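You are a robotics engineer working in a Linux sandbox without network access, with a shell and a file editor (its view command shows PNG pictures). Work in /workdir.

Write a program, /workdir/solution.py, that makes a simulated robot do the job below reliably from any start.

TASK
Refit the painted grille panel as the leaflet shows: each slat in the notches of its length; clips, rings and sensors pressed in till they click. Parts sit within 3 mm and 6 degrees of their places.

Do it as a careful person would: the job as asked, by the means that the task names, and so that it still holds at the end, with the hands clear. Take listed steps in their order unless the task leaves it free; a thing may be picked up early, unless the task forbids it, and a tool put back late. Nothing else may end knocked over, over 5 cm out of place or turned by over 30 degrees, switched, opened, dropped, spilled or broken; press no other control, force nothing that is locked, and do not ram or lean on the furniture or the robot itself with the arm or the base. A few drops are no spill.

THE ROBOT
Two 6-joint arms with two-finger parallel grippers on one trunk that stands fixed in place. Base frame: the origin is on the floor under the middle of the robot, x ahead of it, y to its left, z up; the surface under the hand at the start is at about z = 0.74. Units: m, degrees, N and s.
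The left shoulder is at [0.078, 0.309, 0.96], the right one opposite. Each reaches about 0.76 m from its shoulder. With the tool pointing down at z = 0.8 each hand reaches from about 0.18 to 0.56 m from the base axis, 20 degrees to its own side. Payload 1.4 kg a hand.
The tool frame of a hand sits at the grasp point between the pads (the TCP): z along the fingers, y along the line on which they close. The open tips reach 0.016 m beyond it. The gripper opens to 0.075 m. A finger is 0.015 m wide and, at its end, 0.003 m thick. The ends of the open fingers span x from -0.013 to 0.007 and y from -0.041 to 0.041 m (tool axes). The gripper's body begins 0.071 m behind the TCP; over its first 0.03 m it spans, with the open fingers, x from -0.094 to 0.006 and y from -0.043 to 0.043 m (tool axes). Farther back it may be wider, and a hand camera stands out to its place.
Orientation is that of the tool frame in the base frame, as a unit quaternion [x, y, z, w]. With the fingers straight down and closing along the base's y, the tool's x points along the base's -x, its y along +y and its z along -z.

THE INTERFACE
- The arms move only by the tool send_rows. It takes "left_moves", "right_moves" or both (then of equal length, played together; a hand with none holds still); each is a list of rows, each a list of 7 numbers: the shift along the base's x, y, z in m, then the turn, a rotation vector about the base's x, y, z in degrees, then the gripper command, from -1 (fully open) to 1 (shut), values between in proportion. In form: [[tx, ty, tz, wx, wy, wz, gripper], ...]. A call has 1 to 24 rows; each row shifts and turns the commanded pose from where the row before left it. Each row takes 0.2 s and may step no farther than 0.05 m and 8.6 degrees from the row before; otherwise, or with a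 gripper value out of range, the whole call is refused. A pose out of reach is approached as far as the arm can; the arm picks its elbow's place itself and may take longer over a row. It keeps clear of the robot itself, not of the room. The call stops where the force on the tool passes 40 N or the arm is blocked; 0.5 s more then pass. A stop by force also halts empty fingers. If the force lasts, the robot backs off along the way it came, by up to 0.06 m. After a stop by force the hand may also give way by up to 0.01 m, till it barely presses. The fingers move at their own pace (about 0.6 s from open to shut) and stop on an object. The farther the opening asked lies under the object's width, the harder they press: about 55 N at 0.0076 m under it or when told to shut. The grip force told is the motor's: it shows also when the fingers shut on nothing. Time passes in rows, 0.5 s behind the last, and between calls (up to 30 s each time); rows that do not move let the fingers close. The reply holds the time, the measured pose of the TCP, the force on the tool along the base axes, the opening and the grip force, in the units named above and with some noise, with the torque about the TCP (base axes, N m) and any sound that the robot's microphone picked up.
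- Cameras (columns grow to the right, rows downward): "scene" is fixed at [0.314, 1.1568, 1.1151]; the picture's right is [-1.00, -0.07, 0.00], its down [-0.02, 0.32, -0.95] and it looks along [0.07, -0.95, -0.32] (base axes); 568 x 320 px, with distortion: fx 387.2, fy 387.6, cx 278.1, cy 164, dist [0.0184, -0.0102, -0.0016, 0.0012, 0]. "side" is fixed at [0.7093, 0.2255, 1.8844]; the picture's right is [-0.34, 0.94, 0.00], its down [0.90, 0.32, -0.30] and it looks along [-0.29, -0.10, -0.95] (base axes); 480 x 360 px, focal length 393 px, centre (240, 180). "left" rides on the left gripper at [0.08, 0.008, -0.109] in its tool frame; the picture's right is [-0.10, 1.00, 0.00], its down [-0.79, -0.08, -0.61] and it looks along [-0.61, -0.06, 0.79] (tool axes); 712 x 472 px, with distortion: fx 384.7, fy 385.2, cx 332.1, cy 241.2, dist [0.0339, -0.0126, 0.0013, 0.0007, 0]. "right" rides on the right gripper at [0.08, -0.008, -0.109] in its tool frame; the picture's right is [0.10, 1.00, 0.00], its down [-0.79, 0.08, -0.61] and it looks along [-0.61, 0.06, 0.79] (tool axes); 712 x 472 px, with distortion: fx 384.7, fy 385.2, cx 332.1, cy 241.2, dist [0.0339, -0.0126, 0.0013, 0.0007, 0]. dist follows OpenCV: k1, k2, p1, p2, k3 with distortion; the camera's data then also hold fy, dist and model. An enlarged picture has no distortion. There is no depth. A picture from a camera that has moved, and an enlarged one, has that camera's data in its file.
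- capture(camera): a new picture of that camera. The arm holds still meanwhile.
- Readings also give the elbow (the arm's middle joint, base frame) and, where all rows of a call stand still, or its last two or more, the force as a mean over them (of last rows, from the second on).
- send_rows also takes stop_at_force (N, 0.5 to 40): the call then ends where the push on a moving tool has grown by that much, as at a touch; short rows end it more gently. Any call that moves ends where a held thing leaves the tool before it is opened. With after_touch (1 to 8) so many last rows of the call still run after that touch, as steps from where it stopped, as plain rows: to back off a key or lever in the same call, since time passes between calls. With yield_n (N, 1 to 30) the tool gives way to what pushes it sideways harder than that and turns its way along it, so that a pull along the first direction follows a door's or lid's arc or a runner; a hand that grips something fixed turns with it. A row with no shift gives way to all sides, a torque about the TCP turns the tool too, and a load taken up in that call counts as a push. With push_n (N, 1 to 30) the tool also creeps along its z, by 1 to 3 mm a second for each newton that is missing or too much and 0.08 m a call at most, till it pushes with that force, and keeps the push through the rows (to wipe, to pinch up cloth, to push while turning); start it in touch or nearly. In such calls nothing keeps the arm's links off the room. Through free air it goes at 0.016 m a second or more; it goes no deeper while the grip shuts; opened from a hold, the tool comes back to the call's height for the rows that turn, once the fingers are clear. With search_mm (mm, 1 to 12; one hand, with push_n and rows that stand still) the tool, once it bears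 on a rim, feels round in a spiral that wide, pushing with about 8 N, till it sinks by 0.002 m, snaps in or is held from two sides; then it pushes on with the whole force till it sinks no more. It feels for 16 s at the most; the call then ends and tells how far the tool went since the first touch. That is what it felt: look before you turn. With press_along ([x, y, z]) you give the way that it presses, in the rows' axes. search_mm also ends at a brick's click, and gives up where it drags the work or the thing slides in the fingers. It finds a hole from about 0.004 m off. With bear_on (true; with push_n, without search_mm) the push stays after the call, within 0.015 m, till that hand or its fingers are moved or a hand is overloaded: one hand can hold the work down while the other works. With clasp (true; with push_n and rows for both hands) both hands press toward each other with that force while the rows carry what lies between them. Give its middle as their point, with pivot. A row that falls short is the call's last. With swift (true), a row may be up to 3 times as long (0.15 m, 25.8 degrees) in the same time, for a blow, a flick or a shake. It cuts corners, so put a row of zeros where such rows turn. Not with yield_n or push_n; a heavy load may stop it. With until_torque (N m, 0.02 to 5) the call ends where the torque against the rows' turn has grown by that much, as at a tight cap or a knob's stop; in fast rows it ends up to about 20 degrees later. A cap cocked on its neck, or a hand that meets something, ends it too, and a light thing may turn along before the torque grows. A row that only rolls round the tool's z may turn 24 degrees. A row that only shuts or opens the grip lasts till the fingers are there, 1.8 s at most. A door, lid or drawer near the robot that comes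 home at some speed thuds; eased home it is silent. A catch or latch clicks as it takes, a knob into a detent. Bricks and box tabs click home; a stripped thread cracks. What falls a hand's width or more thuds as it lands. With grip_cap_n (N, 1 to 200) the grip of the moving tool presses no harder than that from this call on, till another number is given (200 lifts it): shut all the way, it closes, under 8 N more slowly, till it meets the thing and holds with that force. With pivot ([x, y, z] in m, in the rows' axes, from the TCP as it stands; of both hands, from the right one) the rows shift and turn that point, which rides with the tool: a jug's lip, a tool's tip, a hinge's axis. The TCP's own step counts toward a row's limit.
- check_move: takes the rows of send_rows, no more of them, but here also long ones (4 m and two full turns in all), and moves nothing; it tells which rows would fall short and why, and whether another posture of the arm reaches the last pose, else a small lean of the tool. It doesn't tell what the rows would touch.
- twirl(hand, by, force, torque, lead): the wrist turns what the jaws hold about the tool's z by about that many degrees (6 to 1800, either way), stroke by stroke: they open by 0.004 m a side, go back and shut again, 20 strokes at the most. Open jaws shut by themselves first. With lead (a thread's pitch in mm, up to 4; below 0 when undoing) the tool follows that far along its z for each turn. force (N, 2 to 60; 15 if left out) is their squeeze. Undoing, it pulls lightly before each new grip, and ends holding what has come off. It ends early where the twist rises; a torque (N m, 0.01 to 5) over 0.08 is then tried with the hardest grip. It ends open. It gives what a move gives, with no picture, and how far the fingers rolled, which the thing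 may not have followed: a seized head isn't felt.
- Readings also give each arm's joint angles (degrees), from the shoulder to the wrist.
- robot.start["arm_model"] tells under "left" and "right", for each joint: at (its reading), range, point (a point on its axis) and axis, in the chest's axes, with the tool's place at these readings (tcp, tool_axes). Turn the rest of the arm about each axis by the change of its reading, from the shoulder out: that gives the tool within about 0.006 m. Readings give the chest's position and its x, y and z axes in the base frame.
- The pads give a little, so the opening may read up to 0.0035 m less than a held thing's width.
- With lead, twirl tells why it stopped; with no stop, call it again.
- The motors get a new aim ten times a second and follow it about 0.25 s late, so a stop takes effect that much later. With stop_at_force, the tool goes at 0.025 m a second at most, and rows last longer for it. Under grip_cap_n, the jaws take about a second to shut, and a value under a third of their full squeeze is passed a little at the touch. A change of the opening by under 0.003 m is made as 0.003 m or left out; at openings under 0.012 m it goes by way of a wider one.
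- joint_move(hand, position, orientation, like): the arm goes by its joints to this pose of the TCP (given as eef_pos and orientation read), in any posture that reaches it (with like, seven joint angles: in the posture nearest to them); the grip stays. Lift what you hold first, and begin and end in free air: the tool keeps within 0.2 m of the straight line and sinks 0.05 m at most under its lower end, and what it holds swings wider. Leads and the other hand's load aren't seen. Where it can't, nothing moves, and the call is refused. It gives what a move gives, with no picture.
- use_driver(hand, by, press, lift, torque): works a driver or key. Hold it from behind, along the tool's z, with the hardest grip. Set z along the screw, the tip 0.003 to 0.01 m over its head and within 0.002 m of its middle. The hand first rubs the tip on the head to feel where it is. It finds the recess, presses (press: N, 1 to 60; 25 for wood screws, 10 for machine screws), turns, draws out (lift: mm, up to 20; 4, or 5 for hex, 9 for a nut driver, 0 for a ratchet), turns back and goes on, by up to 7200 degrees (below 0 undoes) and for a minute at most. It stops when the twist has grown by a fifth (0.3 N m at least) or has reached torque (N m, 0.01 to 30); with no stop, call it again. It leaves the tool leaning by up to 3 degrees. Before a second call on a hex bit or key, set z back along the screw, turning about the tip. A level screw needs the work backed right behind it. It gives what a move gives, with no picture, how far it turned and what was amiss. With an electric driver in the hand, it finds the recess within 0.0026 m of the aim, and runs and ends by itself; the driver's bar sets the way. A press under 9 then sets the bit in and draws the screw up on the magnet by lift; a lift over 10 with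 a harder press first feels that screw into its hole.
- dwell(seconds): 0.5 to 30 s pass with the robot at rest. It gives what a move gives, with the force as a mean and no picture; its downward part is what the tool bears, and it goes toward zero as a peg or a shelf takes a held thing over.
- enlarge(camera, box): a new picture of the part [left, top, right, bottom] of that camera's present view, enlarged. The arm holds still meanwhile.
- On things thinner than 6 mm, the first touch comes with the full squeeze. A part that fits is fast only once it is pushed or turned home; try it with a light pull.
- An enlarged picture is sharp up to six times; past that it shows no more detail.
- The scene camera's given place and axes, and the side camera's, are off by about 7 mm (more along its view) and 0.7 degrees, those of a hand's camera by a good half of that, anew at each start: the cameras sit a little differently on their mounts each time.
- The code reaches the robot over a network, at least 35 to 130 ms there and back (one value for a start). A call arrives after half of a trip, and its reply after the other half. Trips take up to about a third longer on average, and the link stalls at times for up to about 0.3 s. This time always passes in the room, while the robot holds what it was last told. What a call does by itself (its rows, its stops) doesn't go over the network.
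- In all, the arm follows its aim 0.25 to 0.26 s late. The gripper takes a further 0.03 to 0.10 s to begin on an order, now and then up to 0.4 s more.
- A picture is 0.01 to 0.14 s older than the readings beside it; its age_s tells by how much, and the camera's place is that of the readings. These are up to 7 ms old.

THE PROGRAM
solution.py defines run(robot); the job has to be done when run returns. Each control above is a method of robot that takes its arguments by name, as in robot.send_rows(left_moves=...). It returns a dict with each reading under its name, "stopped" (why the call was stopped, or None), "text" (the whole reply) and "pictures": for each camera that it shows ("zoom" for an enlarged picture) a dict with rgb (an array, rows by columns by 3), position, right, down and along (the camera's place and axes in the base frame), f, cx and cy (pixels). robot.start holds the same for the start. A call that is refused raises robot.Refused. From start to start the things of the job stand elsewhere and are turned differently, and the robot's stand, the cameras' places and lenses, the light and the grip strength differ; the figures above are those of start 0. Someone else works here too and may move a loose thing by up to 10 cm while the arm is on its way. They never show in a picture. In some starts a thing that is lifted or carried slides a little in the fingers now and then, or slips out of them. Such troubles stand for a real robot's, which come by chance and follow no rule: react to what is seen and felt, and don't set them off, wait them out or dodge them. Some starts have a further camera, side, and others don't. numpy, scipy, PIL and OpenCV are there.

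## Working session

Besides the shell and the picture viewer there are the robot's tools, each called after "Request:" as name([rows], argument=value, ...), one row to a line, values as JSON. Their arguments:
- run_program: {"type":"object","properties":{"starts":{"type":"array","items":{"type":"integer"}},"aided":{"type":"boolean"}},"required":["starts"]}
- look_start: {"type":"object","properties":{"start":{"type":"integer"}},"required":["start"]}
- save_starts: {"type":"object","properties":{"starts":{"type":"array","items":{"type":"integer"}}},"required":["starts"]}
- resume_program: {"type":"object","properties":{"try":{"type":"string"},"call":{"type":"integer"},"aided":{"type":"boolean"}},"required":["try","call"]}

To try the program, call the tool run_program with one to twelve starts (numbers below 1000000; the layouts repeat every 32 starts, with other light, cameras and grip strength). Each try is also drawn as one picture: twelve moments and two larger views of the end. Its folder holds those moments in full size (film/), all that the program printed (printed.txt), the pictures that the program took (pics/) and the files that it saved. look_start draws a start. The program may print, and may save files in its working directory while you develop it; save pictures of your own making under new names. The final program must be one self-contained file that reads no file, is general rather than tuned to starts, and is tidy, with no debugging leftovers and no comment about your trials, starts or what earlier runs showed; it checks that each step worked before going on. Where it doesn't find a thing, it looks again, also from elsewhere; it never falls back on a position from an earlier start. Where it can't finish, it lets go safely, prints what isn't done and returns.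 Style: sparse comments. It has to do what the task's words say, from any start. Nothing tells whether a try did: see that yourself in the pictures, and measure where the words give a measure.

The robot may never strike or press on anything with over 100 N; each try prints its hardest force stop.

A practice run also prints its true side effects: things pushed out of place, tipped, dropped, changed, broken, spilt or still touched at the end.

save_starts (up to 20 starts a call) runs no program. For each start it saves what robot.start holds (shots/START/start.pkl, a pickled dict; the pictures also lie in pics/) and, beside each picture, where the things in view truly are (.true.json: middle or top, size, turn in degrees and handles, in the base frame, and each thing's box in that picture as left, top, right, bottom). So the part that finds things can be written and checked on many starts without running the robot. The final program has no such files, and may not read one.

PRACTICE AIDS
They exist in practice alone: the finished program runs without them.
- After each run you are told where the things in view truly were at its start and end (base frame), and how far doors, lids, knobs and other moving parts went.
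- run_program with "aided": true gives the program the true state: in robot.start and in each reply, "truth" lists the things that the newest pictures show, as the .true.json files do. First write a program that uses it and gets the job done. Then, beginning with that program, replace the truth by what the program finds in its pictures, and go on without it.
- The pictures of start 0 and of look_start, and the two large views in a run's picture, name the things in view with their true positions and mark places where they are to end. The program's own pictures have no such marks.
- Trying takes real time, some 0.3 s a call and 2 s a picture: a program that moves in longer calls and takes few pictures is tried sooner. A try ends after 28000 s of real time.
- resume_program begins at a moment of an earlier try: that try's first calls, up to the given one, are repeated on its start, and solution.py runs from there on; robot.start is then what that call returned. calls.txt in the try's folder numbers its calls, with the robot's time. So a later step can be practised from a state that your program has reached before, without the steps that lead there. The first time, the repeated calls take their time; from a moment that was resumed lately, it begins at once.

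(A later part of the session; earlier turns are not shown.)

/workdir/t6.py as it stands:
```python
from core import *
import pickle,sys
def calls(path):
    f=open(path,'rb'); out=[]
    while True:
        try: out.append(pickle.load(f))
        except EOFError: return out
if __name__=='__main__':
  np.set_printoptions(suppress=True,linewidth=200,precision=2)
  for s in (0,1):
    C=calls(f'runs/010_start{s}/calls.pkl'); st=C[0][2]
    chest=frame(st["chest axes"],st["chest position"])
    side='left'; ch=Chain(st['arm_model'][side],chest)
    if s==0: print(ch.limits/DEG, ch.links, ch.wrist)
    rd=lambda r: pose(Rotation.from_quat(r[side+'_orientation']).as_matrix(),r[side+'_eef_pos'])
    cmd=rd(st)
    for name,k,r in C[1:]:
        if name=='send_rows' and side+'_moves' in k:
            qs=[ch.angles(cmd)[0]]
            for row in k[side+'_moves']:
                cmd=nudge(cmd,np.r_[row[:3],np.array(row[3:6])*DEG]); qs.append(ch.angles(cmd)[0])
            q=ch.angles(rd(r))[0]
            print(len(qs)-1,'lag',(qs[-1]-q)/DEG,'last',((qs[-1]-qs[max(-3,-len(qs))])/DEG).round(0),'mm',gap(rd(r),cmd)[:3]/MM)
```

```bash
cd /workdir && cat src/e_arm.py src/f_plan.py
```

```text
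# ---------------------------------------------------------------- kinematics and its calibration

class Chain:
    """An arm's kinematics, for many poses at once. Angles: azimuth, shoulder, elbow, wrist pitch, wrist swing, roll."""

    def __init__(self, model, chest):
        joints = [k for k, (low, high) in enumerate(model["range"]) if high > low]
        points = apply(chest, np.array(model["point"])[joints])
        axes = unit(np.array(model["axis"])[joints] @ chest[:3, :3].T)
        tool = chest @ frame(model["tool_axes"], model["tcp"])
        wrist = points[5] + axes[5] * ((points[4] - points[5]) @ axes[5])
        self.base = np.r_[points[0, :2], points[1, 2]]
        self.offset = norm(points[1] - self.base)
        self.links = np.array([norm(points[2] - points[1]), norm(points[3] - points[2]), norm(wrist - points[3])])
        self.wrist = apply(inv(tool), wrist)
        at = self.angles(tool)[0]
        turned = self.pose(at + 0.01 * np.eye(6))
        signs = np.sign([gap(tool, T)[3:] @ axis for T, axis in zip(turned, axes)])
        spans = (np.array(model["range"])[joints] - np.array(model["at"])[joints, None]) * DEG
        self.limits = np.sort(at[:, None] + signs[:, None] * spans, 1)

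    def joints(self, q):
        """Where the elbow, the wrist's pitch joint and the wrist's middle are."""
        pitch = np.cumsum(q[..., 1:4], -1)
        out, up = self.offset + np.cumsum(self.links * np.sin(pitch), -1), np.cumsum(self.links * np.cos(pitch), -1)
        return self.base + np.stack([out * np.cos(q[..., :1]), out * np.sin(q[..., :1]), up], -1)

    def pose(self, q):
        T = turn(2, q[..., 0]) @ turn(1, q[..., 1:4].sum(-1)) @ turn(0, q[..., 4]) @ turn(2, q[..., 5])
        T[..., :3, 3] = self.joints(q)[..., 2, :] - T[..., :3, :3] @ self.wrist
        return T

    def angles(self, T):
        """The angles for poses, or for the nearest ones in reach, and by how much those fall short."""
        wrist = T[..., :3, 3] + T[..., :3, :3] @ self.wrist - self.base
        azimuth = np.arctan2(wrist[..., 1], wrist[..., 0])
        M = turn(2, -azimuth) @ T
        pitch = np.arctan2(M[..., 0, 2], M[..., 2, 2]) % (2 * np.pi)
        upper, fore, last = self.links
        out = np.hypot(wrist[..., 0], wrist[..., 1]) - self.offset - last * np.sin(pitch)
        up = wrist[..., 2] - last * np.cos(pitch)
        longest = np.sqrt(upper ** 2 + fore ** 2 + 2 * upper * fore * np.cos(4 * DEG))
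        length = np.minimum(np.hypot(out, up), longest)
        elbow = np.arccos(np.clip((length ** 2 - upper ** 2 - fore ** 2) / (2 * upper * fore), -1, 1))
        shoulder = np.arctan2(out, up) - np.arctan2(fore * np.sin(elbow), upper + fore * np.cos(elbow))
        swing, roll = -np.arcsin(np.clip(M[..., 1, 2], -1, 1)), np.arctan2(M[..., 1, 0], M[..., 1, 1])
        return np.stack([azimuth, shoulder, elbow, pitch - shoulder - elbow, swing, roll], -1), np.hypot(out, up) - length

    def slack(self, q):
        """How far the joint that is nearest to its limit is from it; a straight elbow counts as a limit."""
        return np.minimum(np.minimum(q - self.limits[:, 0], self.limits[:, 1] - q).min(-1), q[..., 2] - 10 * DEG)


UNMODELLED = np.diag([(0.7 * MM) ** 2] * 3 + [(0.13 * DEG) ** 2] * 3)


def weight_moments(q):
    lean = np.sin(np.cumsum(q[..., 1:4], -1)) * (0.76, 0.47, 0.15)
    return np.cumsum(lean[..., ::-1], -1)[..., ::-1]


class Calibration:
    """Where the panel stands, and each arm's joint offsets, sag and camera mount, fitted to all views of the panel."""

    def __init__(self, chains):
        self.chains = chains
        self.slots = {side: slice(6 + 15 * k, 21 + 15 * k) for k, side in enumerate(chains)}
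        self.mounts = {}
        self.views = []
        self.prior = np.r_[0.5, 0.15, 0.768, 0, 0, 0, np.zeros(30)]
        arm = np.r_[[2 * DEG] * 6, [0.8 * DEG] * 3, [0.7 * MM] * 3, [0.25 * DEG] * 3]
        self.sigma = np.r_[0.3, 0.3, 3 * MM, 0.1 * DEG, 0.1 * DEG, 20 * DEG, arm, arm]
        self.values = self.prior.copy()
        self.spread = np.diag(self.sigma)

    def panel(self, values=None):
        return nudge(np.eye(4), (self.values if values is None else values)[:6])

    def mount(self, side, values=None):
        return nudge(self.mounts[side], (self.values if values is None else values)[self.slots[side]][9:])

    def offsets(self, side, q, values=None):
        own = (self.values if values is None else values)[self.slots[side]]
        result = np.zeros(q.shape) + own[:6]
        result[..., 1:4] += own[6:9] * weight_moments(q)
        return result

    def tool(self, side, q, values=None):
        """The true pose in the world for angles as they are read."""
        return inv(self.panel(values)) @ self.chains[side].pose(q + self.offsets(side, q, values))

    def angles(self, side, T):
        q, short = self.chains[side].angles(self.panel() @ T)
        return q - self.offsets(side, q - self.offsets(side, q)), short

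    def misses(self, values):
        result = np.zeros((len(self.views), 6))
        for side in self.mounts:
            own = [k for k, view in enumerate(self.views) if view[0] == side]
            if own:
                q, seen, weights = (np.array([self.views[k][column] for k in own]) for column in (1, 2, 3))
                model = self.tool(side, q, values) @ self.mount(side, values)
                result[own] = (weights @ gap(model, seen)[..., None])[..., 0]
        return result

    def add(self, side, q, camera, cov):
        self.views.append((side, q, camera, np.linalg.inv(np.linalg.cholesky(cov + UNMODELLED))))
        for attempt in range(3):
            misses = self.misses(self.values)
            trust = 1 / np.sqrt(1 + (misses ** 2).sum(1, keepdims=True) / (40 if attempt else 4000))
            J = np.array([((self.misses(self.values + step) - misses) * trust).ravel() * 1e3 for step in np.diag(self.sigma) / 1e3]).T
            pull = J.T @ (misses * trust).ravel() + (self.values - self.prior) / self.sigma
            cov = np.linalg.inv(J.T @ J + np.eye(len(pull)))
            self.values = self.values - self.sigma * (cov @ pull)
        self.spread = self.sigma[:, None] * np.linalg.cholesky(cov)

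    def doubt(self, side, q):
        """The covariance of the camera's pose as it is reckoned for these angles."""
        poses = np.array([self.tool(side, q, values) @ self.mount(side, values) for values in self.values + self.spread.T / 100])
        J = gap(self.tool(side, q) @ self.mount(side), poses) * 100
        return J.T @ J + UNMODELLED


# ---------------------------------------------------------------- an arm

OPEN = 75 * MM


class Trouble(Exception):
    """A step didn't go as planned."""


class Arm:
    """Moves in the world's frame. Rows always start from the pose as read, so each move also mends the last one's error."""

    def __init__(self, robot, side, calibration):
        self.robot, self.side, self.calibration = robot, side, calibration
        self.chain = calibration.chains[side]
        self.take(robot.start)
        self.opening = self.width
        self.lens = robot.start["pictures"][side]
        self.nominal_mount = inv(self.read) @ camera_pose(self.lens)
        calibration.mounts[side] = self.nominal_mount
        self.error = np.zeros(6)
        self.sounds = ""
        self.load, self.hold = None, None

    def take(self, reply):
        self.read = pose(Rotation.from_quat(reply[self.side + "_orientation"]).as_matrix(), reply[self.side + "_eef_pos"])
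        self.q = self.chain.angles(self.read)[0]
        self.width = reply[self.side + "_gripper_width"]
        self.force = np.array(reply[self.side + "_contact_force"])

    @property
    def mount(self):
        return self.calibration.mount(self.side)

    @property
    def tool(self):
        return nudge(self.calibration.tool(self.side, self.q), self.error)

    def send(self, steps, **options):
        """Plays steps (shift, turn) as rows. Returns why they were stopped, or None."""
        grip = float(np.clip(1 - 2 * self.opening / OPEN, -1, 1))
        rows = [[*map(float, step[:3]), *map(float, step[3:] / DEG), grip] for step in np.asarray(steps, float)]
        for batch in batches(rows, 24):
            reply = self.robot.send_rows(**{self.side + "_moves": batch}, **options)
            self.take(reply)
            self.sounds += reply["text"]
            if reply["stopped"]:
                return reply["stopped"]
        return None

    def steps(self, legs, pace=35 * MM):
        """Steps along legs of poses, with a halt between one leg and the next."""
        steps, here = [], self.read
        for leg in legs:
            wanted = np.array([nudge(T, -self.error) for T in leg])
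            aims = np.concatenate([[here], self.chain.pose(self.calibration.angles(self.side, wanted)[0])])
            moves = gap(aims[:-1], aims[1:])
            times = np.r_[0, np.cumsum(np.maximum(np.linalg.norm(moves[:, :3], axis=1) / pace, np.linalg.norm(moves[:, 3:], axis=1) / (7 * DEG)) + 1e-6)]
            marks = np.interp(np.linspace(0, times[-1], int(np.ceil(times[-1])) + 1), times, np.arange(len(aims)))
            index = np.minimum(marks.astype(int), len(moves) - 1)
            aims = np.array([nudge(aims[k], (mark - k) * moves[k]) for k, mark in zip(index, marks)])
            steps += [np.zeros(6)] * bool(steps) + list(gap(aims[:-1], aims[1:]))
            here = aims[-1]
        return steps

    def move(self, *poses, pace=35 * MM, **options):
        return self.send(self.steps([[T] for T in poses], pace), **options)

    def settle(self, T, within=0.5 * MM, lever=0.06, tries=4):
        """Moves to T and mends what the joints' friction leaves over. An angle counts as its arc at lever."""
        for _ in range(tries):
            miss = gap(self.tool, T)
            if norm(miss[:3]) < within and norm(miss[3:]) * lever < within:
                break
            if self.move(T):
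                raise Trouble("the hand was stopped on its way")

    def grip(self, opening):
        self.opening = min(opening, OPEN)
        self.send([np.zeros(6)])

    def picture(self, box=None):
        if box is None:
            return self.robot.capture(camera=self.side)["pictures"][self.side]
        return self.robot.enlarge(camera=self.side, box=[float(edge) for edge in box])["pictures"]["zoom"]

    def view(self, picture):
        view = View(picture, self.tool @ self.mount, [(hand_shape(self.width), inv(self.mount))])
        view.source = self.side, self.q
        return view

    def look(self):
        picture = self.picture()
        self.read = camera_pose(picture) @ inv(self.nominal_mount)
        self.q = self.chain.angles(self.read)[0]
        return self.view(picture)


# ---------------------------------------------------------------- keeping clear of things

class Relief:
    """How high everything stands over the table, in whole mm on a 1 mm grid, widened by each of MARGINS."""

    LOW, CELLS, MARGINS = np.array([-0.75, -0.9]), (1400, 1800), (0, 2, 5, 12)

    def __init__(self, placed, under=None):
        heights = np.zeros(self.CELLS, np.uint8) if under is None else under.maps[0].copy()
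        for shape, T in placed:
            for corners, planes in zip(shape.corners, Scene([(shape, T)]).planes):
                cells = (apply(T, corners)[:, :2] - self.LOW) / MM
                low, high = np.clip([cells.min(0), cells.max(0) + 1], 0, self.CELLS).astype(int)
                x, y = (self.LOW[k] + (np.arange(low[k], high[k]) + 0.5) * MM for k in (0, 1))
                top, bottom = np.full((len(x), len(y)), 9.0), np.full((len(x), len(y)), -9.0)
                for a, b, c, d in np.unique(planes, axis=0):
                    level = -(a * x[:, None] + b * y + d) / (c if abs(c) > 1e-6 else 1e-6)
                    top, bottom = (np.minimum(top, level), bottom) if c > -1e-6 else (top, np.maximum(bottom, level))
                patch = heights[low[0]:high[0], low[1]:high[1]]
                patch[:] = np.maximum(patch, np.clip((top - TABLE) / MM + 0.5, 0, 255) * (top > bottom))
        self.maps = np.array([cv2.dilate(heights, cv2.getStructuringElement(cv2.MORPH_ELLIPSE, (2 * m + 1,) * 2)) for m in self.MARGINS])

    def height(self, points, level=0):
        cell = np.clip((points[..., :2] - self.LOW) / MM, 0, np.array(self.CELLS) - 1).astype(np.int32)
        return self.maps[level, cell[..., 0], cell[..., 1]] * MM + TABLE

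    def depth(self, poses, points, level):
        """How far points riding on each pose lie under the relief; those marked for it keep 5 mm more away."""
        wide = points[:, 3].astype(int)
        levels, result = np.maximum(level, 2 * wide), []
        for batch in batches(poses, 500):
            placed = apply(batch.astype(np.float32), points[:, :3])
            result.append((self.height(placed, levels) + 5 * MM * wide - placed[..., 2]).max(1))
        return np.concatenate(result + [[]])


def tool_turn(yaw, tilt=0.0, lean=0.0):
    """yaw: where the camera faces. tilt: the fingers point ahead, the camera dips. lean: they point aside."""
    return spin(yaw) @ turn(1, -tilt) @ turn(0, lean) @ turn(1, np.pi)


def strain(arm, poses):
    """What poses cost for being near the arm's limits; infinite beyond them."""
    q, short = arm.calibration.angles(arm.side, poses)
    slack = arm.chain.slack(q)
    return np.where((short > 0) | (slack < 3 * DEG), np.inf, 2 * np.maximum(1 - slack / (18 * DEG), 0) ** 2)


def route(arm, goal, points, relief, above=14 * MM):
    """Legs of poses that take the hand and its load to goal over everything in between, or None."""
    start = arm.tool
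    ends = arm.calibration.angles(arm.side, np.array([start, goal]))[0]
    middle = ends.mean(0)
    tucked = np.r_[middle[0], 10 * DEG, 95 * DEG, 75 * DEG, 0, middle[5]]
    s = np.linspace(0, 1, 41)
    found = []
    for pull in (0, 0.4, 0.8):
        q = ends[0] + s[:, None] * (ends[1] - ends[0]) + pull * np.sin(np.pi * s)[:, None] * (tucked - middle)
        poses = arm.calibration.tool(arm.side, q)
        poses[:, 2, 3] = np.interp(s, (0, 1), (start[2, 3], goal[2, 3]))
        lowest = poses[:, 2, 3].copy()
        for _ in range(3):
            poses[:, 2, 3] = arch(poses[:, 2, 3] + np.maximum(relief.depth(poses, points, 3) + above, 0))
            q = arm.calibration.angles(arm.side, poses)[0]
            poses = arm.calibration.tool(arm.side, np.clip(q, *(arm.chain.limits + (2 * DEG, -2 * DEG)).T))
        if relief.depth(poses, points, 2).max() < -above / 2:
            found.append(((poses[:, 2, 3] - lowest).max() + 0.1 * pull, poses))
    if not found:
        return None
    poses = min(found, key=lambda item: item[0])[1]
    rises, sinks = norm(gap(start, poses[0])[:3]) > 3 * MM, norm(gap(goal, poses[-1])[:3]) > 3 * MM
    return [poses[:1]] * rises + [poses[1:] if sinks else [*poses[1:-1], goal]] + [[goal]] * sinks


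def arch(heights):
    """The lowest curve over these heights that has no dip."""
    return np.minimum(np.maximum.accumulate(heights), np.maximum.accumulate(heights[::-1])[::-1])


def viewpoints(arm, targets, distance, points, relief):
    """Tool poses whose camera shows the targets just ahead of the fingertips, and what each costs."""
    target = targets.mean(0)
    radial = heading(target - apply(inv(arm.calibration.panel()), arm.chain.base))
    yaw, tilt, farther = grid(radial + span(110 * DEG, 22 * DEG), np.arange(-30, 41, 10) * DEG, (0.75, 1)).T
    poses = tool_turn(yaw, tilt)
    rays = poses[:, :3, :3] @ arm.mount[:3, :3] @ unit((0, -0.27, 1))
    poses[:, :3, 3] = target - rays * (distance * farther)[:, None] - poses[:, :3, :3] @ arm.mount[:3, 3]
    cost = strain(arm, poses) + 12 * (1 + rays[:, 2]) + 4 * (1 - farther)
    cost += 0.3 * np.abs(arm.calibration.angles(arm.side, poses)[0] - arm.q).max(1)
    cost += 20 * (sharpness(arm.view(arm.lens), poses @ arm.mount, targets) == 0).mean(1)
    cost[relief.depth(poses, points, 3) > -12 * MM] = np.inf
    return poses, cost
```

```bash
cd /workdir && cat src/g_bench.py src/h_grasp.py src/i_job.py
```

```text
# ---------------------------------------------------------------- what is known of the bench

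class Bench:
    """The arms, and all that their cameras have shown."""

    def __init__(self, robot):
        chest = frame(robot.start["chest axes"], robot.start["chest position"])
        self.robot = robot
        self.calibration = Calibration({side: Chain(robot.start["arm_model"][side], chest) for side in ("left", "right")})
        self.arms = [Arm(robot, side, self.calibration) for side in ("left", "right")]
        self.parts = []
        self.parked = set()
        self.leaflet = None
        self.blocks = []
        self.fixed = None
        self.surveyed = False
        self.greys = {arm.side: [] for arm in self.arms}

    def from_base(self, T):
        return inv(self.calibration.panel()) @ T

    def fixtures(self):
        unknown = (box_shape((570, 950), (-250, 600), (740, 900)), self.from_base(np.eye(4)))
        return [(PANEL, np.eye(4)), (STAND, self.from_base(np.eye(4))), unknown if self.leaflet is None else (LEAFLET, self.leaflet)] + self.blocks

    def placed(self, but=None):
        return [(part.shape, part.T) for part in self.parts if part is not but]

    def relief(self, but=None):
        if not self.surveyed:
            return Relief(self.fixtures() + [(box_shape((-750, 650), (-900, 900), (-28, 50)), np.eye(4))])
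        if self.fixed is None:
            self.fixed = Relief(self.fixtures())
        return Relief(self.placed(but), self.fixed)

    def outline_of(self, arm):
        points = hand_points(arm.opening if arm.load is None else arm.width, arm.mount[:3, 3])
        if arm.load is None:
            return points
        load = apply(arm.hold, arm.load.shape.points)
        return np.vstack([points, np.c_[load, np.zeros(len(load))]])

    def travel(self, arm, goal):
        for other in self.arms:
            if other is not arm:
                self.park(other)
        self.parked.discard(arm.side)
        self.follow(arm, goal)

    def follow(self, arm, goal):
        legs = route(arm, goal, self.outline_of(arm), self.relief(arm.load))
        if legs is None:
            raise Trouble("there is no clear way for the hand")
        stopped = arm.send(arm.steps(legs))
        arm.error = np.zeros(6)
        miss = gap(arm.tool, goal)
        note("travel", arm.side, (goal[:3, 3] / MM).round(), "miss", (miss[:3] / MM).round(1), (miss[3:] / DEG).round(1), stopped)
        if stopped or norm(miss[:3]) > 25 * MM or norm(miss[3:]) > 8 * DEG:
            raise Trouble("the hand didn't get there")

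    def park(self, arm):
        if arm.side not in self.parked:
            outward = np.sign(arm.chain.base[1])
            self.follow(arm, self.calibration.tool(arm.side, np.array([55 * outward, -5, 95, 85, 0, 0]) * DEG))
            self.parked.add(arm.side)

    def look(self, arm):
        view = arm.look()
        if arm.load is not None:
            arm.load.T = arm.tool @ arm.hold
        view.located = self.locate(arm, view)
        self.greys[arm.side] += filter(None, [view.table_grey()])
        view.grey = np.median(self.greys[arm.side][-9:] or [view.grey])
        return view

    def locate(self, arm, view):
        """Finds the panel in a view, which tells where the hand truly is and sharpens the calibration."""
        cov = self.calibration.doubt(arm.side, arm.q)
        doubt = np.sqrt(np.trace(cov[:3, :3])) + 0.3 * np.sqrt(np.trace(cov[3:, 3:]))
        start = np.eye(4)
        if doubt > 12 * MM:
            share, start = sight_panel(view, span(12 * DEG if self.calibration.views else np.pi, 3 * DEG))
            note("paint", round(share, 2))
            if share < 0.12:
                return False
            start = refine([view], PANEL, start, 4 * cov, view.eye, self.placed(), ((16, 8), (12, 6)), np.eye(4)).T
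            guesses = np.diag([3 * MM] * 3 + [0.7 * DEG] * 3) ** 2
        else:
            guesses = 2 * cov
        fit = pin_down(view, PANEL, start, 4 * cov, view.eye, self.placed(), 0.8, np.eye(4), guesses)
        note("locate", arm.side, "doubt", round(doubt / MM, 1), "score", round(fit.score, 2), fit.count, "off", (gap(view.T, inv(fit.T) @ view.T) / ([MM] * 3 + [DEG] * 3)).round(2))
        if fit.count < 40 or fit.score < 0.7:
            return False
        view.T = inv(fit.T) @ view.T
        self.calibration.add(arm.side, arm.q, view.T, fit.cov)
        arm.error = gap(self.calibration.tool(arm.side, arm.q), view.T @ inv(arm.mount))
        return True

    def view_of(self, targets, distance, arms=None, unlike=()):
        """A view of some points by the arm that has the best one, from another side than the views in unlike."""
        relief, options = self.relief(), []
        for arm in arms or self.arms:
            poses, cost = viewpoints(arm, np.reshape(targets, (-1, 3)), distance, self.outline_of(arm), relief)
            for view in unlike:
                turned = np.linalg.norm(gap(view.T, poses @ arm.mount)[:, 3:], axis=1)
                cost = cost + 8 * np.maximum(1 - turned / (70 * DEG), 0)
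            options.append((cost.min() + (arm.side in self.parked), arm, poses[cost.argmin()]))
        cost, arm, T = min(options, key=lambda option: option[0])
        if not np.isfinite(cost):
            raise Trouble("no camera can be brought there")
        arm.opening = 0.0
        self.travel(arm, T)
        return self.look(arm)

    def measure_mounts(self):
        for arm in self.arms:
            picture = self.robot.start["pictures"][arm.side]
            for _ in range(3):
                mount, score = fit_fingers([View(picture, arm.nominal_mount)], arm.width)
                note("fingers", arm.side, round(score, 2), (gap(arm.nominal_mount, mount)[:3] / MM).round(1))
                if score > 0.7:
                    self.calibration.mounts[arm.side] = mount
                    break
                arm.move(shift(0.03, 0, 0.01) @ arm.tool)
                picture = arm.picture()
            arm.grip(0)

    def find_panel(self):
        for x, y in ((0.48, 0.15), (0.48, 0.4), (0.48, -0.1), (0.33, 0.15), (0.6, 0.15)):
            view = self.view_of(self.from_base(shift(x, y, 0.76))[:3, 3], 0.38, self.arms[:1] if y > 0 else self.arms[1:])
            if view.located:
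                return view
        raise Trouble("the panel can't be found")

    def sweep(self, sample, known):
        """Tool poses for each arm which, with the known views, show the whole table within reach."""
        x, y = grid(np.arange(0.18, 0.8, 0.03), np.arange(-0.51, 0.79, 0.03)).T
        cells = self.from_base(shift(x, y, 0.75))[np.hypot(x - 0.06, np.abs(y) - 0.3) < 0.76, :3, 3]
        relief = self.relief()
        cells = cells[Relief(self.fixtures()).height(cells) < TABLE + 10 * MM]
        wanted = 1 - sum(sharpness(view, view.T[None], cells)[0] for view in known)
        azimuth, out, z, yaw, tilt = grid(span(66 * DEG, 11 * DEG), (0.26, 0.34, 0.42, 0.48), (-0.03, 0.03, 0.08), span(108 * DEG, 27 * DEG), span(15 * DEG, 15 * DEG)).T
        options, gains = [], []
        for arm in self.arms:
            poses = self.from_base(shift(*arm.chain.base) @ spin(azimuth) @ shift(out, 0, z) @ tool_turn(yaw, tilt))
            poses = poses[strain(arm, poses) < 1]
            poses = poses[relief.depth(poses, self.outline_of(arm), 3) < -20 * MM]
            options += [(arm, T) for T in poses]
            gains += [sharpness(sample, batch @ arm.mount, cells) for batch in batches(poses, 200)]
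        gains, chosen = np.vstack(gains), []
        while len(chosen) < 16:
            worth = np.minimum(gains, np.maximum(wanted, 0)) @ np.maximum(wanted, 0)
            if worth.max() < 2:
                break
            chosen.append(options[worth.argmax()])
            wanted = wanted - gains[worth.argmax()]
        return chosen

    def calibrate(self, arm):
        near = np.sign(self.from_base(shift(*arm.chain.base))[1, 3]) * (0.05 if arm.side == "left" else 0.14)
        views = []
        while sum(view.located for view in views) < 4 and len(views) < 8:
            views.append(self.view_of((0, near, 0), (0.33, 0.3, 0.24, 0.3)[len(views) % 4], [arm], views))
        return views

    def look_ahead(self, arm):
        """Views of the far side of the table, till one shows the leaflet."""
        views = []
        for aside, tilt in ((0, 15), (0.05, 25), (-0.05, 8)):
            self.travel(arm, self.from_base(shift(0.42, self.calibration.values[1] + aside, 0.93) @ tool_turn(0, tilt * DEG)))
            views.append(self.look(arm))
            self.leaflet = find_leaflet(views[-1])
            if self.leaflet is not None:
                break
        return views

    def visit(self, arm, poses):
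        views = []
        while poses:
            apart = np.abs(self.calibration.angles(arm.side, np.array(poses))[0] - arm.q).max(1)
            self.travel(arm, poses.pop(apart.argmin()))
            views.append(self.look(arm))
        return views

    def survey(self):
        self.measure_mounts()
        views = [self.find_panel()] + self.calibrate(self.arms[0]) + self.look_ahead(self.arms[0])
        stations = self.sweep(views[-1], views)
        for arm in self.arms:
            views += self.calibrate(arm) if arm is self.arms[1] else []
            views += self.visit(arm, [T for owner, T in stations if owner is arm])
        for view in views:
            if not view.located:
                view.T = self.calibration.tool(*view.source) @ self.calibration.mount(view.source[0])
        corners = self.from_base(shift(*grid((0.15, 0.8), (-0.53, 0.8), [0]).T))[:, :2, 3]
        evidence = Evidence(views, corners.min(0), corners.max(0), TABLE, self.fixtures())
        self.blocks = evidence.blocks()
        self.take_stock(find_parts(views, evidence, FAMILIES, self.fixtures()))
        self.surveyed = True
        keep("survey", dict(views=[pack(v) for v in views], values=self.calibration.values, mounts=self.calibration.mounts))

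    def take_stock(self, found):
        """Adds newly seen parts, and keeps the surest of each family."""
        seated = [part for part in self.parts if part.seat is not None]
        old = [part for part in self.parts if part.seat is None and all(overlap(part, other) < 0.3 for other in found)]
        loose = sorted(found + old, key=lambda part: -part.score)
        self.parts = seated
        for family in FAMILIES:
            wanted = sum(len(kind.seats) for kind in family) - sum(part.kind in family for part in seated)
            self.parts = self.parts + [part for part in loose if part.kind in family and part.score > 0.35][:wanted]
        note("stock", [(part.kind.name, round(part.score, 2), *(part.middle / MM).round().tolist()) for part in self.parts if part.seat is None])


# ---------------------------------------------------------------- choosing how to hold a part

TIP_CORNERS = np.array([(6.3, 0, 16), (-7.3, 0, 16)]) * MM
PADS = np.array([-0.5, 0, 12]) * MM
DETOUR = 9.0


@functools.lru_cache(None)
def grips(kind):
    """Ways to hold a part: the tool's poses in its frame, and what each costs. The steepest only suit a part that lies."""
    tilts = np.r_[np.arange(-54, 61, 3), -90, -72, 72, 90, 108, 120, 129, 135, 141] if kind.round else np.arange(-36, 55, 6)
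    tilt, slide = grid(tilts * DEG, kind.slides).T
    G = tool_turn(0.0, tilt)
    across = -0.5 + 5.3 * np.sin(np.clip(1.8 * tilt, -np.pi / 2, np.pi / 2))
    G[:, 0, 3] = -slide - (G[:, 0, 0] * across + G[:, 0, 2] * 16) * MM
    G[:, 2, 3] = kind.floor - apply(G, TIP_CORNERS)[..., 2].min(1)
    steep = np.abs(tilt) > 65 * DEG
    G[steep, :3, 3] = (kind.floor + 4 * MM) * UP - G[steep, :3, :3] @ PADS
    return G, ((np.abs(tilt) - steep * np.pi / 2) / (40 * DEG)) ** 2 + np.abs(slide - kind.slides[0]) / (40 * MM)


def stances(kind, T, G, leans=(0,), twists=(0,)):
    """Tool poses that hold a part at T in each way G: from all its like sides, leaning and twisted by these degrees."""
    if kind.round and np.abs(T[..., 2, 2]).min() > 0.9:
        sides, leans, twists = np.arange(36) * 10, (0,), (0,)
    else:
        sides = (0, 180)
        T = T @ spin(np.arctan2(T[..., 2, 1], T[..., 2, 0])) if kind.round else T
    side, lean, twist = grid(sides, leans, twists).T * DEG
    poses = T[..., None, None, :, :] @ spin(side) @ G[:, None]
    if lean.any() or twist.any():
        pads = shift(*np.moveaxis(apply(poses, PADS), -1, 0))
        level = pads @ spin(np.arctan2(poses[..., 1, 1], poses[..., 0, 1]))
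        poses = level @ spin(twist) @ turn(1, lean) @ inv(level) @ poses
    return poses, np.abs(lean) / (5 * DEG) + np.minimum(np.abs(twist), 45 * DEG) / (6 * DEG)


def berth(arm, poses, opening, relief):
    """What it costs to have the hand at these poses; infinite where it can't be."""
    flat, points = poses.reshape(-1, 4, 4), hand_points(opening, arm.mount[:3, 3])
    cost = strain(arm, flat)
    for level, price in ((0, np.inf), (1, 4.0), (2, 1.0), (3, 0.2)):
        open_ = np.isfinite(cost)
        cost[open_] += np.where(relief.depth(flat[open_], points, level) > -0.8 * MM, price, 0)
    open_ = np.isfinite(cost)
    cost[open_] += 0.3 * strain(arm, shift(0, 0, 35 * MM) @ flat[open_])
    return cost.reshape(poses.shape[:-2])


def best_of(cost, *others):
    """The least cost along the last axis, and what goes with it."""
    k = tuple(np.indices(cost.shape[:-1])) + (cost.argmin(-1),)
    return cost[k], *(other[k] for other in others)


def takings(arm, kind, T, G, relief, loose=True):
    """For a part at T and each way G: the cost, pose and opening at which the arm takes it best."""
    options = []
    awry = np.r_[15, 30, 45, 70, 90] if kind.round else np.r_[15, 30, 45]
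    for margin, leans, twists in ((6, span(32, 8), (0,)), (13, span(24, 12), np.r_[awry, -awry])) if loose else ((6, (0,), (0,)),):
        opening = min(kind.width + 2 * margin * MM, OPEN)
        poses, cost = stances(kind, T, G, leans, twists)
        tips = hand_points(opening, np.zeros(3))
        foot = apply(T, kind.shape.hull)[..., 2].min(-1)[..., None, None]
        rise = np.maximum(foot + 2.4 * MM - apply(poses, tips[tips[:, 2] > 15 * MM, :3])[..., 2].min(-1), 0)
        poses[..., 2, 3] += rise
        cost = cost + np.where(rise > 5 * MM, np.inf, rise / (2 * MM)) + berth(arm, poses, opening, relief) + (margin > 6)
        options.append((cost, poses, np.full(cost.shape, opening)))
    return best_of(*(np.concatenate(column, T.ndim - 1) for column in zip(*options)))


def puttings(arm, kind, T, G, relief):
    """For each way G that a part is held: the cost and pose at which the arm puts it at T best."""
    poses, cost = stances(kind, T, G, span(6, 2))
    return best_of(4 * cost + berth(arm, poses, kind.width + 4 * MM, relief), poses)


def squared(kind, hold):
    """A part's pose in the tool frame once the pads have centred it and turned it square to them."""
    if kind.round:
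        R = turn_onto(hold[:3, 2], hold[:3, 2] * (1, 0, 1))
    else:
        R = turn_onto(hold[:3, 1], hold[:3, 1] * (0, 1, 0))
    hold = shift(*PADS) @ pose(R) @ shift(*-PADS) @ hold
    return shift(0, -hold[1, 3], 0) @ hold


# ---------------------------------------------------------------- taking and putting parts

class Gone(Trouble):
    """A part isn't where it was last seen."""


class Hands(Bench):
    def identify(self, part):
        """Tells a slat's length from a view that shows both of its ends."""
        views = []
        for _ in range(3):
            ends = apply(part.T, grid((-0.15, 0.15), (-0.02, 0.02), [0.01]))
            views.append(self.view_of(ends, 0.27, unlike=views))
            others = self.fixtures() + self.placed(part)
            seen = sorted((fit_resting(views[-1], kind, part.T, others, 10 * MM, 3 * MM) for kind in SLATS), key=lambda seen: -seen.score)
            note("identify", [(s.kind.name, round(s.score, 2), round(s.sight, 2)) for s in seen])
            if seen[0].score < 0.5:
                raise Gone("the slat isn't where it was")
            part.kind, part.T = seen[0].kind, seen[0].T
            if seen[0].sight > 0.97 and seen[0].score > seen[1].score + 0.04:
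                return
        raise Trouble("the slat's length can't be told")

    def spot(self, arm, part):
        """Measures a resting part from close by. Its apparent size mends the hand's height."""
        view = self.look(arm)
        seen = fit_resting(view, part.kind, part.T, self.fixtures() + self.placed(part), 9 * MM, (0.7 if view.located else 3) * MM)
        rise = apply(seen.T, part.shape.hull)[:, 2].min() - TABLE
        note("spot", part.kind.name, round(seen.score, 2), getattr(seen, "dev", ""), "moved", ((seen.middle - part.middle) / MM).round(1), "rise", round(rise / MM, 1))
        keep("spot%d" % _REC.n, (pack(view), part.kind.name, seen.T))
        if seen.score < 0.4:
            raise Gone("the part isn't where it was")
        part.T, part.score = shift(0, 0, -rise) @ seen.T, max(seen.score, part.score)
        arm.error[2] -= rise

    def take(self, arm, part, prices):
        """Grips a part and lifts it. prices: what each grip will cost afterwards."""
        G, own = grips(part.kind)
        for look in range(4):
            cost, poses, openings = takings(arm, part.kind, part.T, G, self.relief())
            cost = cost + own + prices + bool(look) * np.linalg.norm(gap(arm.tool, poses)[:, 3:], axis=1) / (5 * DEG)
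            if not np.isfinite(cost.min()):
                raise Trouble("the part can't be reached")
            goal, arm.opening = poses[cost.argmin()], openings[cost.argmin()]
            way_out = unit(UP - goal[:3, 1] * goal[2, 1])
            hover = shift(*way_out * (part.shape.hull[:, 2].max() - part.kind.floor + 16 * MM)) @ goal
            miss = gap(arm.tool, hover)
            note("take", arm.side, part.kind.name, "cost", round(cost.min(), 1), "tilt", attitude(goal), "miss", (miss / UNITS).round(1))
            if look and norm(miss[:3]) < 9 * MM and norm(miss[3:]) < 12 * DEG:
                break
            self.travel(arm, hover)
            self.spot(arm, part)
        arm.settle(hover, 1.2 * MM, tries=2)
        if arm.move(goal, pace=10 * MM):
            raise Trouble("the hand met something on its way down")
        arm.settle(goal, 1.0 * MM, tries=2)
        note("at part", (gap(arm.tool, goal) / UNITS).round(1))
        arm.grip(0)
        note("gripped", round(arm.width / MM, 1))
        if arm.width < 4 * MM:
            arm.grip(openings[cost.argmin()])
            arm.move(hover)
            raise Gone("the fingers shut on nothing")
        arm.load, arm.hold = part, squared(part.kind, inv(arm.tool) @ part.T)
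        stopped = arm.move(shift(0, 0, 20 * MM) @ arm.tool, pace=10 * MM)
        note("lifted", stopped, round(arm.width / MM, 1))

    def check_hold(self, arm):
        """Measures how the part lies in the hand, and where the hand is."""
        view, part = self.look(arm), arm.load
        tool = view.T @ inv(arm.mount)
        axes = np.kron(np.eye(2), tool[:3, :3]) * (1.5 * MM, 0.6 * MM, 1.5 * MM, 0.7 * DEG, 1.5 * DEG, 0.7 * DEG)
        fit = pin_down(view, part.shape, tool @ arm.hold, axes @ axes.T, apply(tool, PADS), self.fixtures() + self.placed(part), 0.65)
        note("hold", round(fit.score, 2), fit.count, (gap(shift(*PADS), inv(tool) @ fit.T @ inv(arm.hold) @ shift(*PADS)) / UNITS).round(2), "width", round(arm.width / MM, 1))
        keep("hold%d" % _REC.n, (pack(view), part.kind.name, fit.T))
        arm.hold = inv(tool) @ fit.T
        part.T = fit.T
        return fit.score

    def present(self, arm, seat):
        """Brings the held part over its seat. Returns the part's pose when seated."""
        part = arm.load
        cost, poses = puttings(arm, part.kind, seat, inv(arm.hold)[None], self.relief(part))
        note("put", round(cost[0], 1), attitude(poses[0]))
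        if not np.isfinite(cost[0]):
            raise Trouble("the seat can't be reached with this hold")
        target = poses[0] @ arm.hold
        over = shift(0, 0, part.kind.entry + 7 * MM) @ target
        self.travel(arm, over @ inv(arm.hold))
        for _ in range(3):
            self.check_hold(arm)
            miss = gap(arm.tool, over @ inv(arm.hold))
            note("present", (miss / UNITS).round(2))
            if norm(miss[:3]) < 1.0 * MM and norm(miss[3:]) < 0.5 * DEG:
                break
            arm.settle(over @ inv(arm.hold), 0.4 * MM, tries=3)
        return target
```

```bash
cd /workdir && cat harness.py exp/first.py sh.py calls.py crop.py; ls runs; nproc; free -g
```

```text
# ---------------------------------------------------------------- dev harness
import pickle as _pickle, time as _time, traceback as _tb, os as _os
_LOG = None
_REC = None


def note(*a):
    if _LOG is not None:
        with np.printoptions(suppress=True, linewidth=200):
            print("[%d %.0fs]" % (_REC.n, _REC.t), *a, file=_LOG, flush=True)


def keep(name, thing):
    if _LOG is not None:
        _pickle.dump(thing, open(name + ".pkl", "wb"))


class Recorder:
    def __init__(self, robot, n=0):
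        self.robot, self.start, self.Refused, self.n, self.t = robot, robot.start, robot.Refused, n, 0
        self.file = open("calls.pkl", "wb")
        self.truth = {}
        self.last = robot.start
        _pickle.dump(("start", {}, robot.start), self.file)

    def __getattr__(self, name):
        def call(**k):
            r = getattr(self.robot, name)(**k)
            self.n += 1
            self.t = r.get("time", self.t)
            self.last = r
            s = dict(r)
            s["pictures"] = {c: {a: b for a, b in p.items() if a != "rgb"} for c, p in r.get("pictures", {}).items()}
            _pickle.dump((name, k, s), self.file)
            self.file.flush()
            return r
        return call


def begin(robot, n=0):
    global _LOG, _REC
    _LOG = open("log.txt", "w")
    _REC = Recorder(robot, n)
    return _REC


UNITS = np.array([MM] * 3 + [DEG] * 3)


def attitude(T):
    return round(np.degrees(np.arcsin(np.clip(-T[2, 0], -1, 1)))), round(np.degrees(np.arcsin(T[2, 1]))), round(heading(-T[:3, 0]) / DEG)


def pack(view):
    return dict(rgb=view.rgb, f=view.f[0], fy=view.f[1], cx=view.centre[0] + .5, cy=view.centre[1] + .5, dist=view.dist, T=view.T, rider=view.riders[0][1],
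                width=2 * np.abs(view.riders[0][0].corners[0][:, 1]).min(), grey=view.grey)


def unpack(p):
    return View(p, p["T"], [(hand_shape(p.get("width", 0.0)), p["rider"])], p.get("grey", 150.0))


def save_state(b, name=None):
    state = dict(cal={k: getattr(b.calibration, k) for k in ("mounts", "views", "values", "spread")},
                 parts=[(p.kind.name, p.T, p.score, p.seat) for p in b.parts], parked=b.parked, leaflet=b.leaflet, greys=b.greys,
                 blocks=[shape.corners[0] / MM for shape, _ in b.blocks], start=b.first, n=_REC.n, extra={k: getattr(b, k) for k in ("table",) if hasattr(b, k)},
                 arms=[dict(opening=a.opening, error=a.error, hold=a.hold, load=None if a.load is None else b.parts.index(a.load)) for a in b.arms])
    keep(name or "state%d" % _REC.n, state)


def load_state(cls, robot, path):
    state = _pickle.load(open(path, "rb"))
    now = robot.start
    robot = begin(robot, state["n"])
    robot.start = state["start"]
    b = cls(robot)
    b.first = state["start"]
    for k, v in state["cal"].items():
        setattr(b.calibration, k, v)
    kinds = {k.name: k for k in KINDS}
    for name, T, score, seat in state["parts"]:
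        b.parts.append(Part(kinds[name], T, score))
        b.parts[-1].seat = seat
    for corners in state["blocks"]:
        s = Shape()
        s.solid(corners)
        b.blocks.append((s.done(), np.eye(4)))
    b.parked, b.leaflet, b.greys, b.surveyed = state["parked"], state["leaflet"], state["greys"], True
    b.__dict__.update(state["extra"])
    for a, d in zip(b.arms, state["arms"]):
        a.opening, a.error, a.hold, a.load = d["opening"], d["error"], d["hold"], None if d["load"] is None else b.parts[d["load"]]
        if a.side + "_eef_pos" in now:
            a.take(now)
    if "left_eef_pos" not in now:
        b.arms[0].take(robot.dwell(seconds=0.5))
        b.arms[1].take(robot.last)
    return b
def descend(b,arm,target):
    kind=arm.load.kind; goal=target@inv(arm.hold)
    def rep(tag):
        e=gap(goal,arm.tool)/UNITS
        snd=[l for l in _REC.last['text'].splitlines() if not l.startswith(('left','right','chest','time'))]
        note('  ',tag,e.round(1),'F',arm.force,'w',round(arm.width/MM,1),snd)
    rep('hover')
    over=shift(0,0,kind.entry+2*MM)@goal
    arm.move(over); rep('near')
    for k in range(3):
        arm.move(over); rep('settle')
    z=kind.entry+2*MM
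    while z>(-16*MM if kind.clicks else -3*MM):
        st=arm.send([np.r_[0,0,-3*MM,0,0,0]]); z-=3*MM; rep('cmd %.0f %s'%(z/MM,st))
        if st or 'click' in _REC.last['text']: break
    h=gap(goal,arm.tool)[2]
    if z<h-2*MM: arm.send([np.r_[0,0,h-z-1*MM,0,0,0]]); rep('relax')
    part=arm.load; part.T=target; part.seat=0; arm.load=None
    arm.grip(kind.width+4*MM); rep('open')
    arm.move(shift(0,0,25*MM)@arm.tool,pace=10*MM)
    v=b.look(arm)
    fit=pin_down(v,part.shape,target,np.diag([2*MM]*3+[2*DEG]*3)**2,part.middle,b.fixtures()+b.placed(part),0.7)
    note('SEATED',kind.name,round(fit.score,2),fit.count,(gap(target,fit.T)/UNITS).round(1))
    keep("seat%d" % _REC.n, (pack(v), part.kind.name, fit.T))
def run(robot):
    robot=begin(robot)
    b=Hands(robot); b.first=robot.start
    try:
        b.survey(); save_state(b)
        for family in FAMILIES:
            used=set()
            for part in [p for p in b.parts if p.kind in family]:
                try:
                    if family is SLATS: b.identify(part)
                    kind=part.kind; G,own=grips(kind); rel=b.relief(); opts=[]
                    for arm in b.arms:
                        tk=takings(arm,kind,part.T,G,rel)[0]+own
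                        for j,S in enumerate(kind.seats):
                            if (kind.name,j) not in used:
                                pt=puttings(arm,kind,S,G,rel)[0]; opts.append(((tk+pt).min(),arm,j,pt))
                    c,arm,j,pt=min(opts,key=lambda o:o[0]); note('PLAN',kind.name,round(c,1),arm.side,j)
                    if c>8: continue
                    used.add((kind.name,j))
                    b.take(arm,part,pt)
                    b.check_hold(arm)
                    target=b.present(arm,kind.seats[j])
                    descend(b,arm,target); save_state(b)
                except Trouble as e:
                    note('TROUBLE',e)
                    if any(a.load for a in b.arms): raise
    except Exception:
        note(_tb.format_exc()); print('EXC')
    note('cpu',_time.process_time())
# sh.py run out cols sc names... : overlays of kept fits
from dv import *
import sys
K={k.name:k for k in KINDS}
run,out,cols,w=sys.argv[1],sys.argv[2],int(sys.argv[3]),int(sys.argv[4]); ims=[]
for n in sys.argv[5:]:
    n,*opt=n.split(':'); opt=''.join(opt)
    p,name,T=pickle.load(open(f'runs/{run}/{n}.pkl','rb'))[:3]; v=unpack(p)
    items=[(K[name].shape,T)]+([(PANEL,np.eye(4))] if 'p' in opt else [])
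    if 'n' in opt: im=v.rgb[:,:,::-1].copy()
    else: im=draw(v,items,3 if 'c' in opt else 2,others=[] if 'p' in opt else [(PANEL,np.eye(4))],crop=60 if 'c' in opt else None)
    if 'g' in opt: im=(255*(im/255.)**0.6).astype(np.uint8)
    im=np.ascontiguousarray(im); cv2.putText(im,n,(4,int(im.shape[1]/30)),0,im.shape[1]/900,(0,255,0),2); ims.append(im)
mont(ims,out,cols,w)
from t6 import *
run,a,b=sys.argv[1],int(sys.argv[2]),int(sys.argv[3])
C=calls(f'runs/{run}/calls.pkl'); off=int(sys.argv[4]) if len(sys.argv)>4 else 0
for n,(name,k,r) in enumerate(C):
    if a<=n+off<=b:
        side='left' if 'left_moves' in k else 'right' if 'right_moves' in k else None
        if not side: print(n+off,name,k,r.get('text','')[:100] if name!='capture' else ''); continue
        rows=np.array(k[side+'_moves']); extra={a:b for a,b in r.items() if not a.startswith(('left','right','chest')) and a not in('text','pictures','truth')}
        print(n+off,side[0],len(rows),(rows[:,:3].sum(0)*1000).round(1),round(rows[-1,6],2),{a:b for a,b in k.items() if 'moves' not in a},r[side+'_eef_pos'],'F',r[side+'_contact_force'],'w',r[side+'_gripper_width'],r[side+'_grip_force'],extra)
from dv import *
import sys
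K={k.name:k for k in KINDS}
def crop(v,items,centre,half,sc,others=(),gamma=0.65):
    im=draw(v,items,sc,others); im=(255*(im/255.)**gamma).astype(np.uint8)
    c=(v.project(np.array(centre))+.5)*sc
    return cv2.getRectSubPix(im,(int(2*half[0]*sc),int(2*half[1]*sc)),tuple(map(float,c)))
if __name__=='__main__':
    ims=[]
    for n in sys.argv[2:]:
        p,name,T=pickle.load(open(f'runs/{sys.argv[1]}/{n}.pkl','rb'))[:3]; v=unpack(p); sh=K[name].shape
        ends=apply(T,[(sh.hull[:,0].max()-0.015,0,0.012),(sh.hull[:,0].min()+0.015,0,0.012)]); e=ends[np.linalg.norm(ends-v.eye,axis=1).argmin()]
        ims.append(crop(v,[(sh,T)],e,(40,75),5,[(PANEL,np.eye(4))]))
        print(n,(apply(inv(T),v.eye)/MM).round(1),sh.hull[:,0].max()/MM)
    mont(ims,'tmp/a.png',len(ims),400)
002_start0
004_start0
005_start0
006_start0
006_start1
006_start7
007_start0
008_start0
009_start1
010_start0
010_start1
010_start2
010_start3
010_start4
010_start5
010_start6
010_start7
011_start0
011_start1
2
               total        used        free      shared  buff/cache   available
Mem:               3           0           3           0           0           3
Swap:              0           0           0
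```

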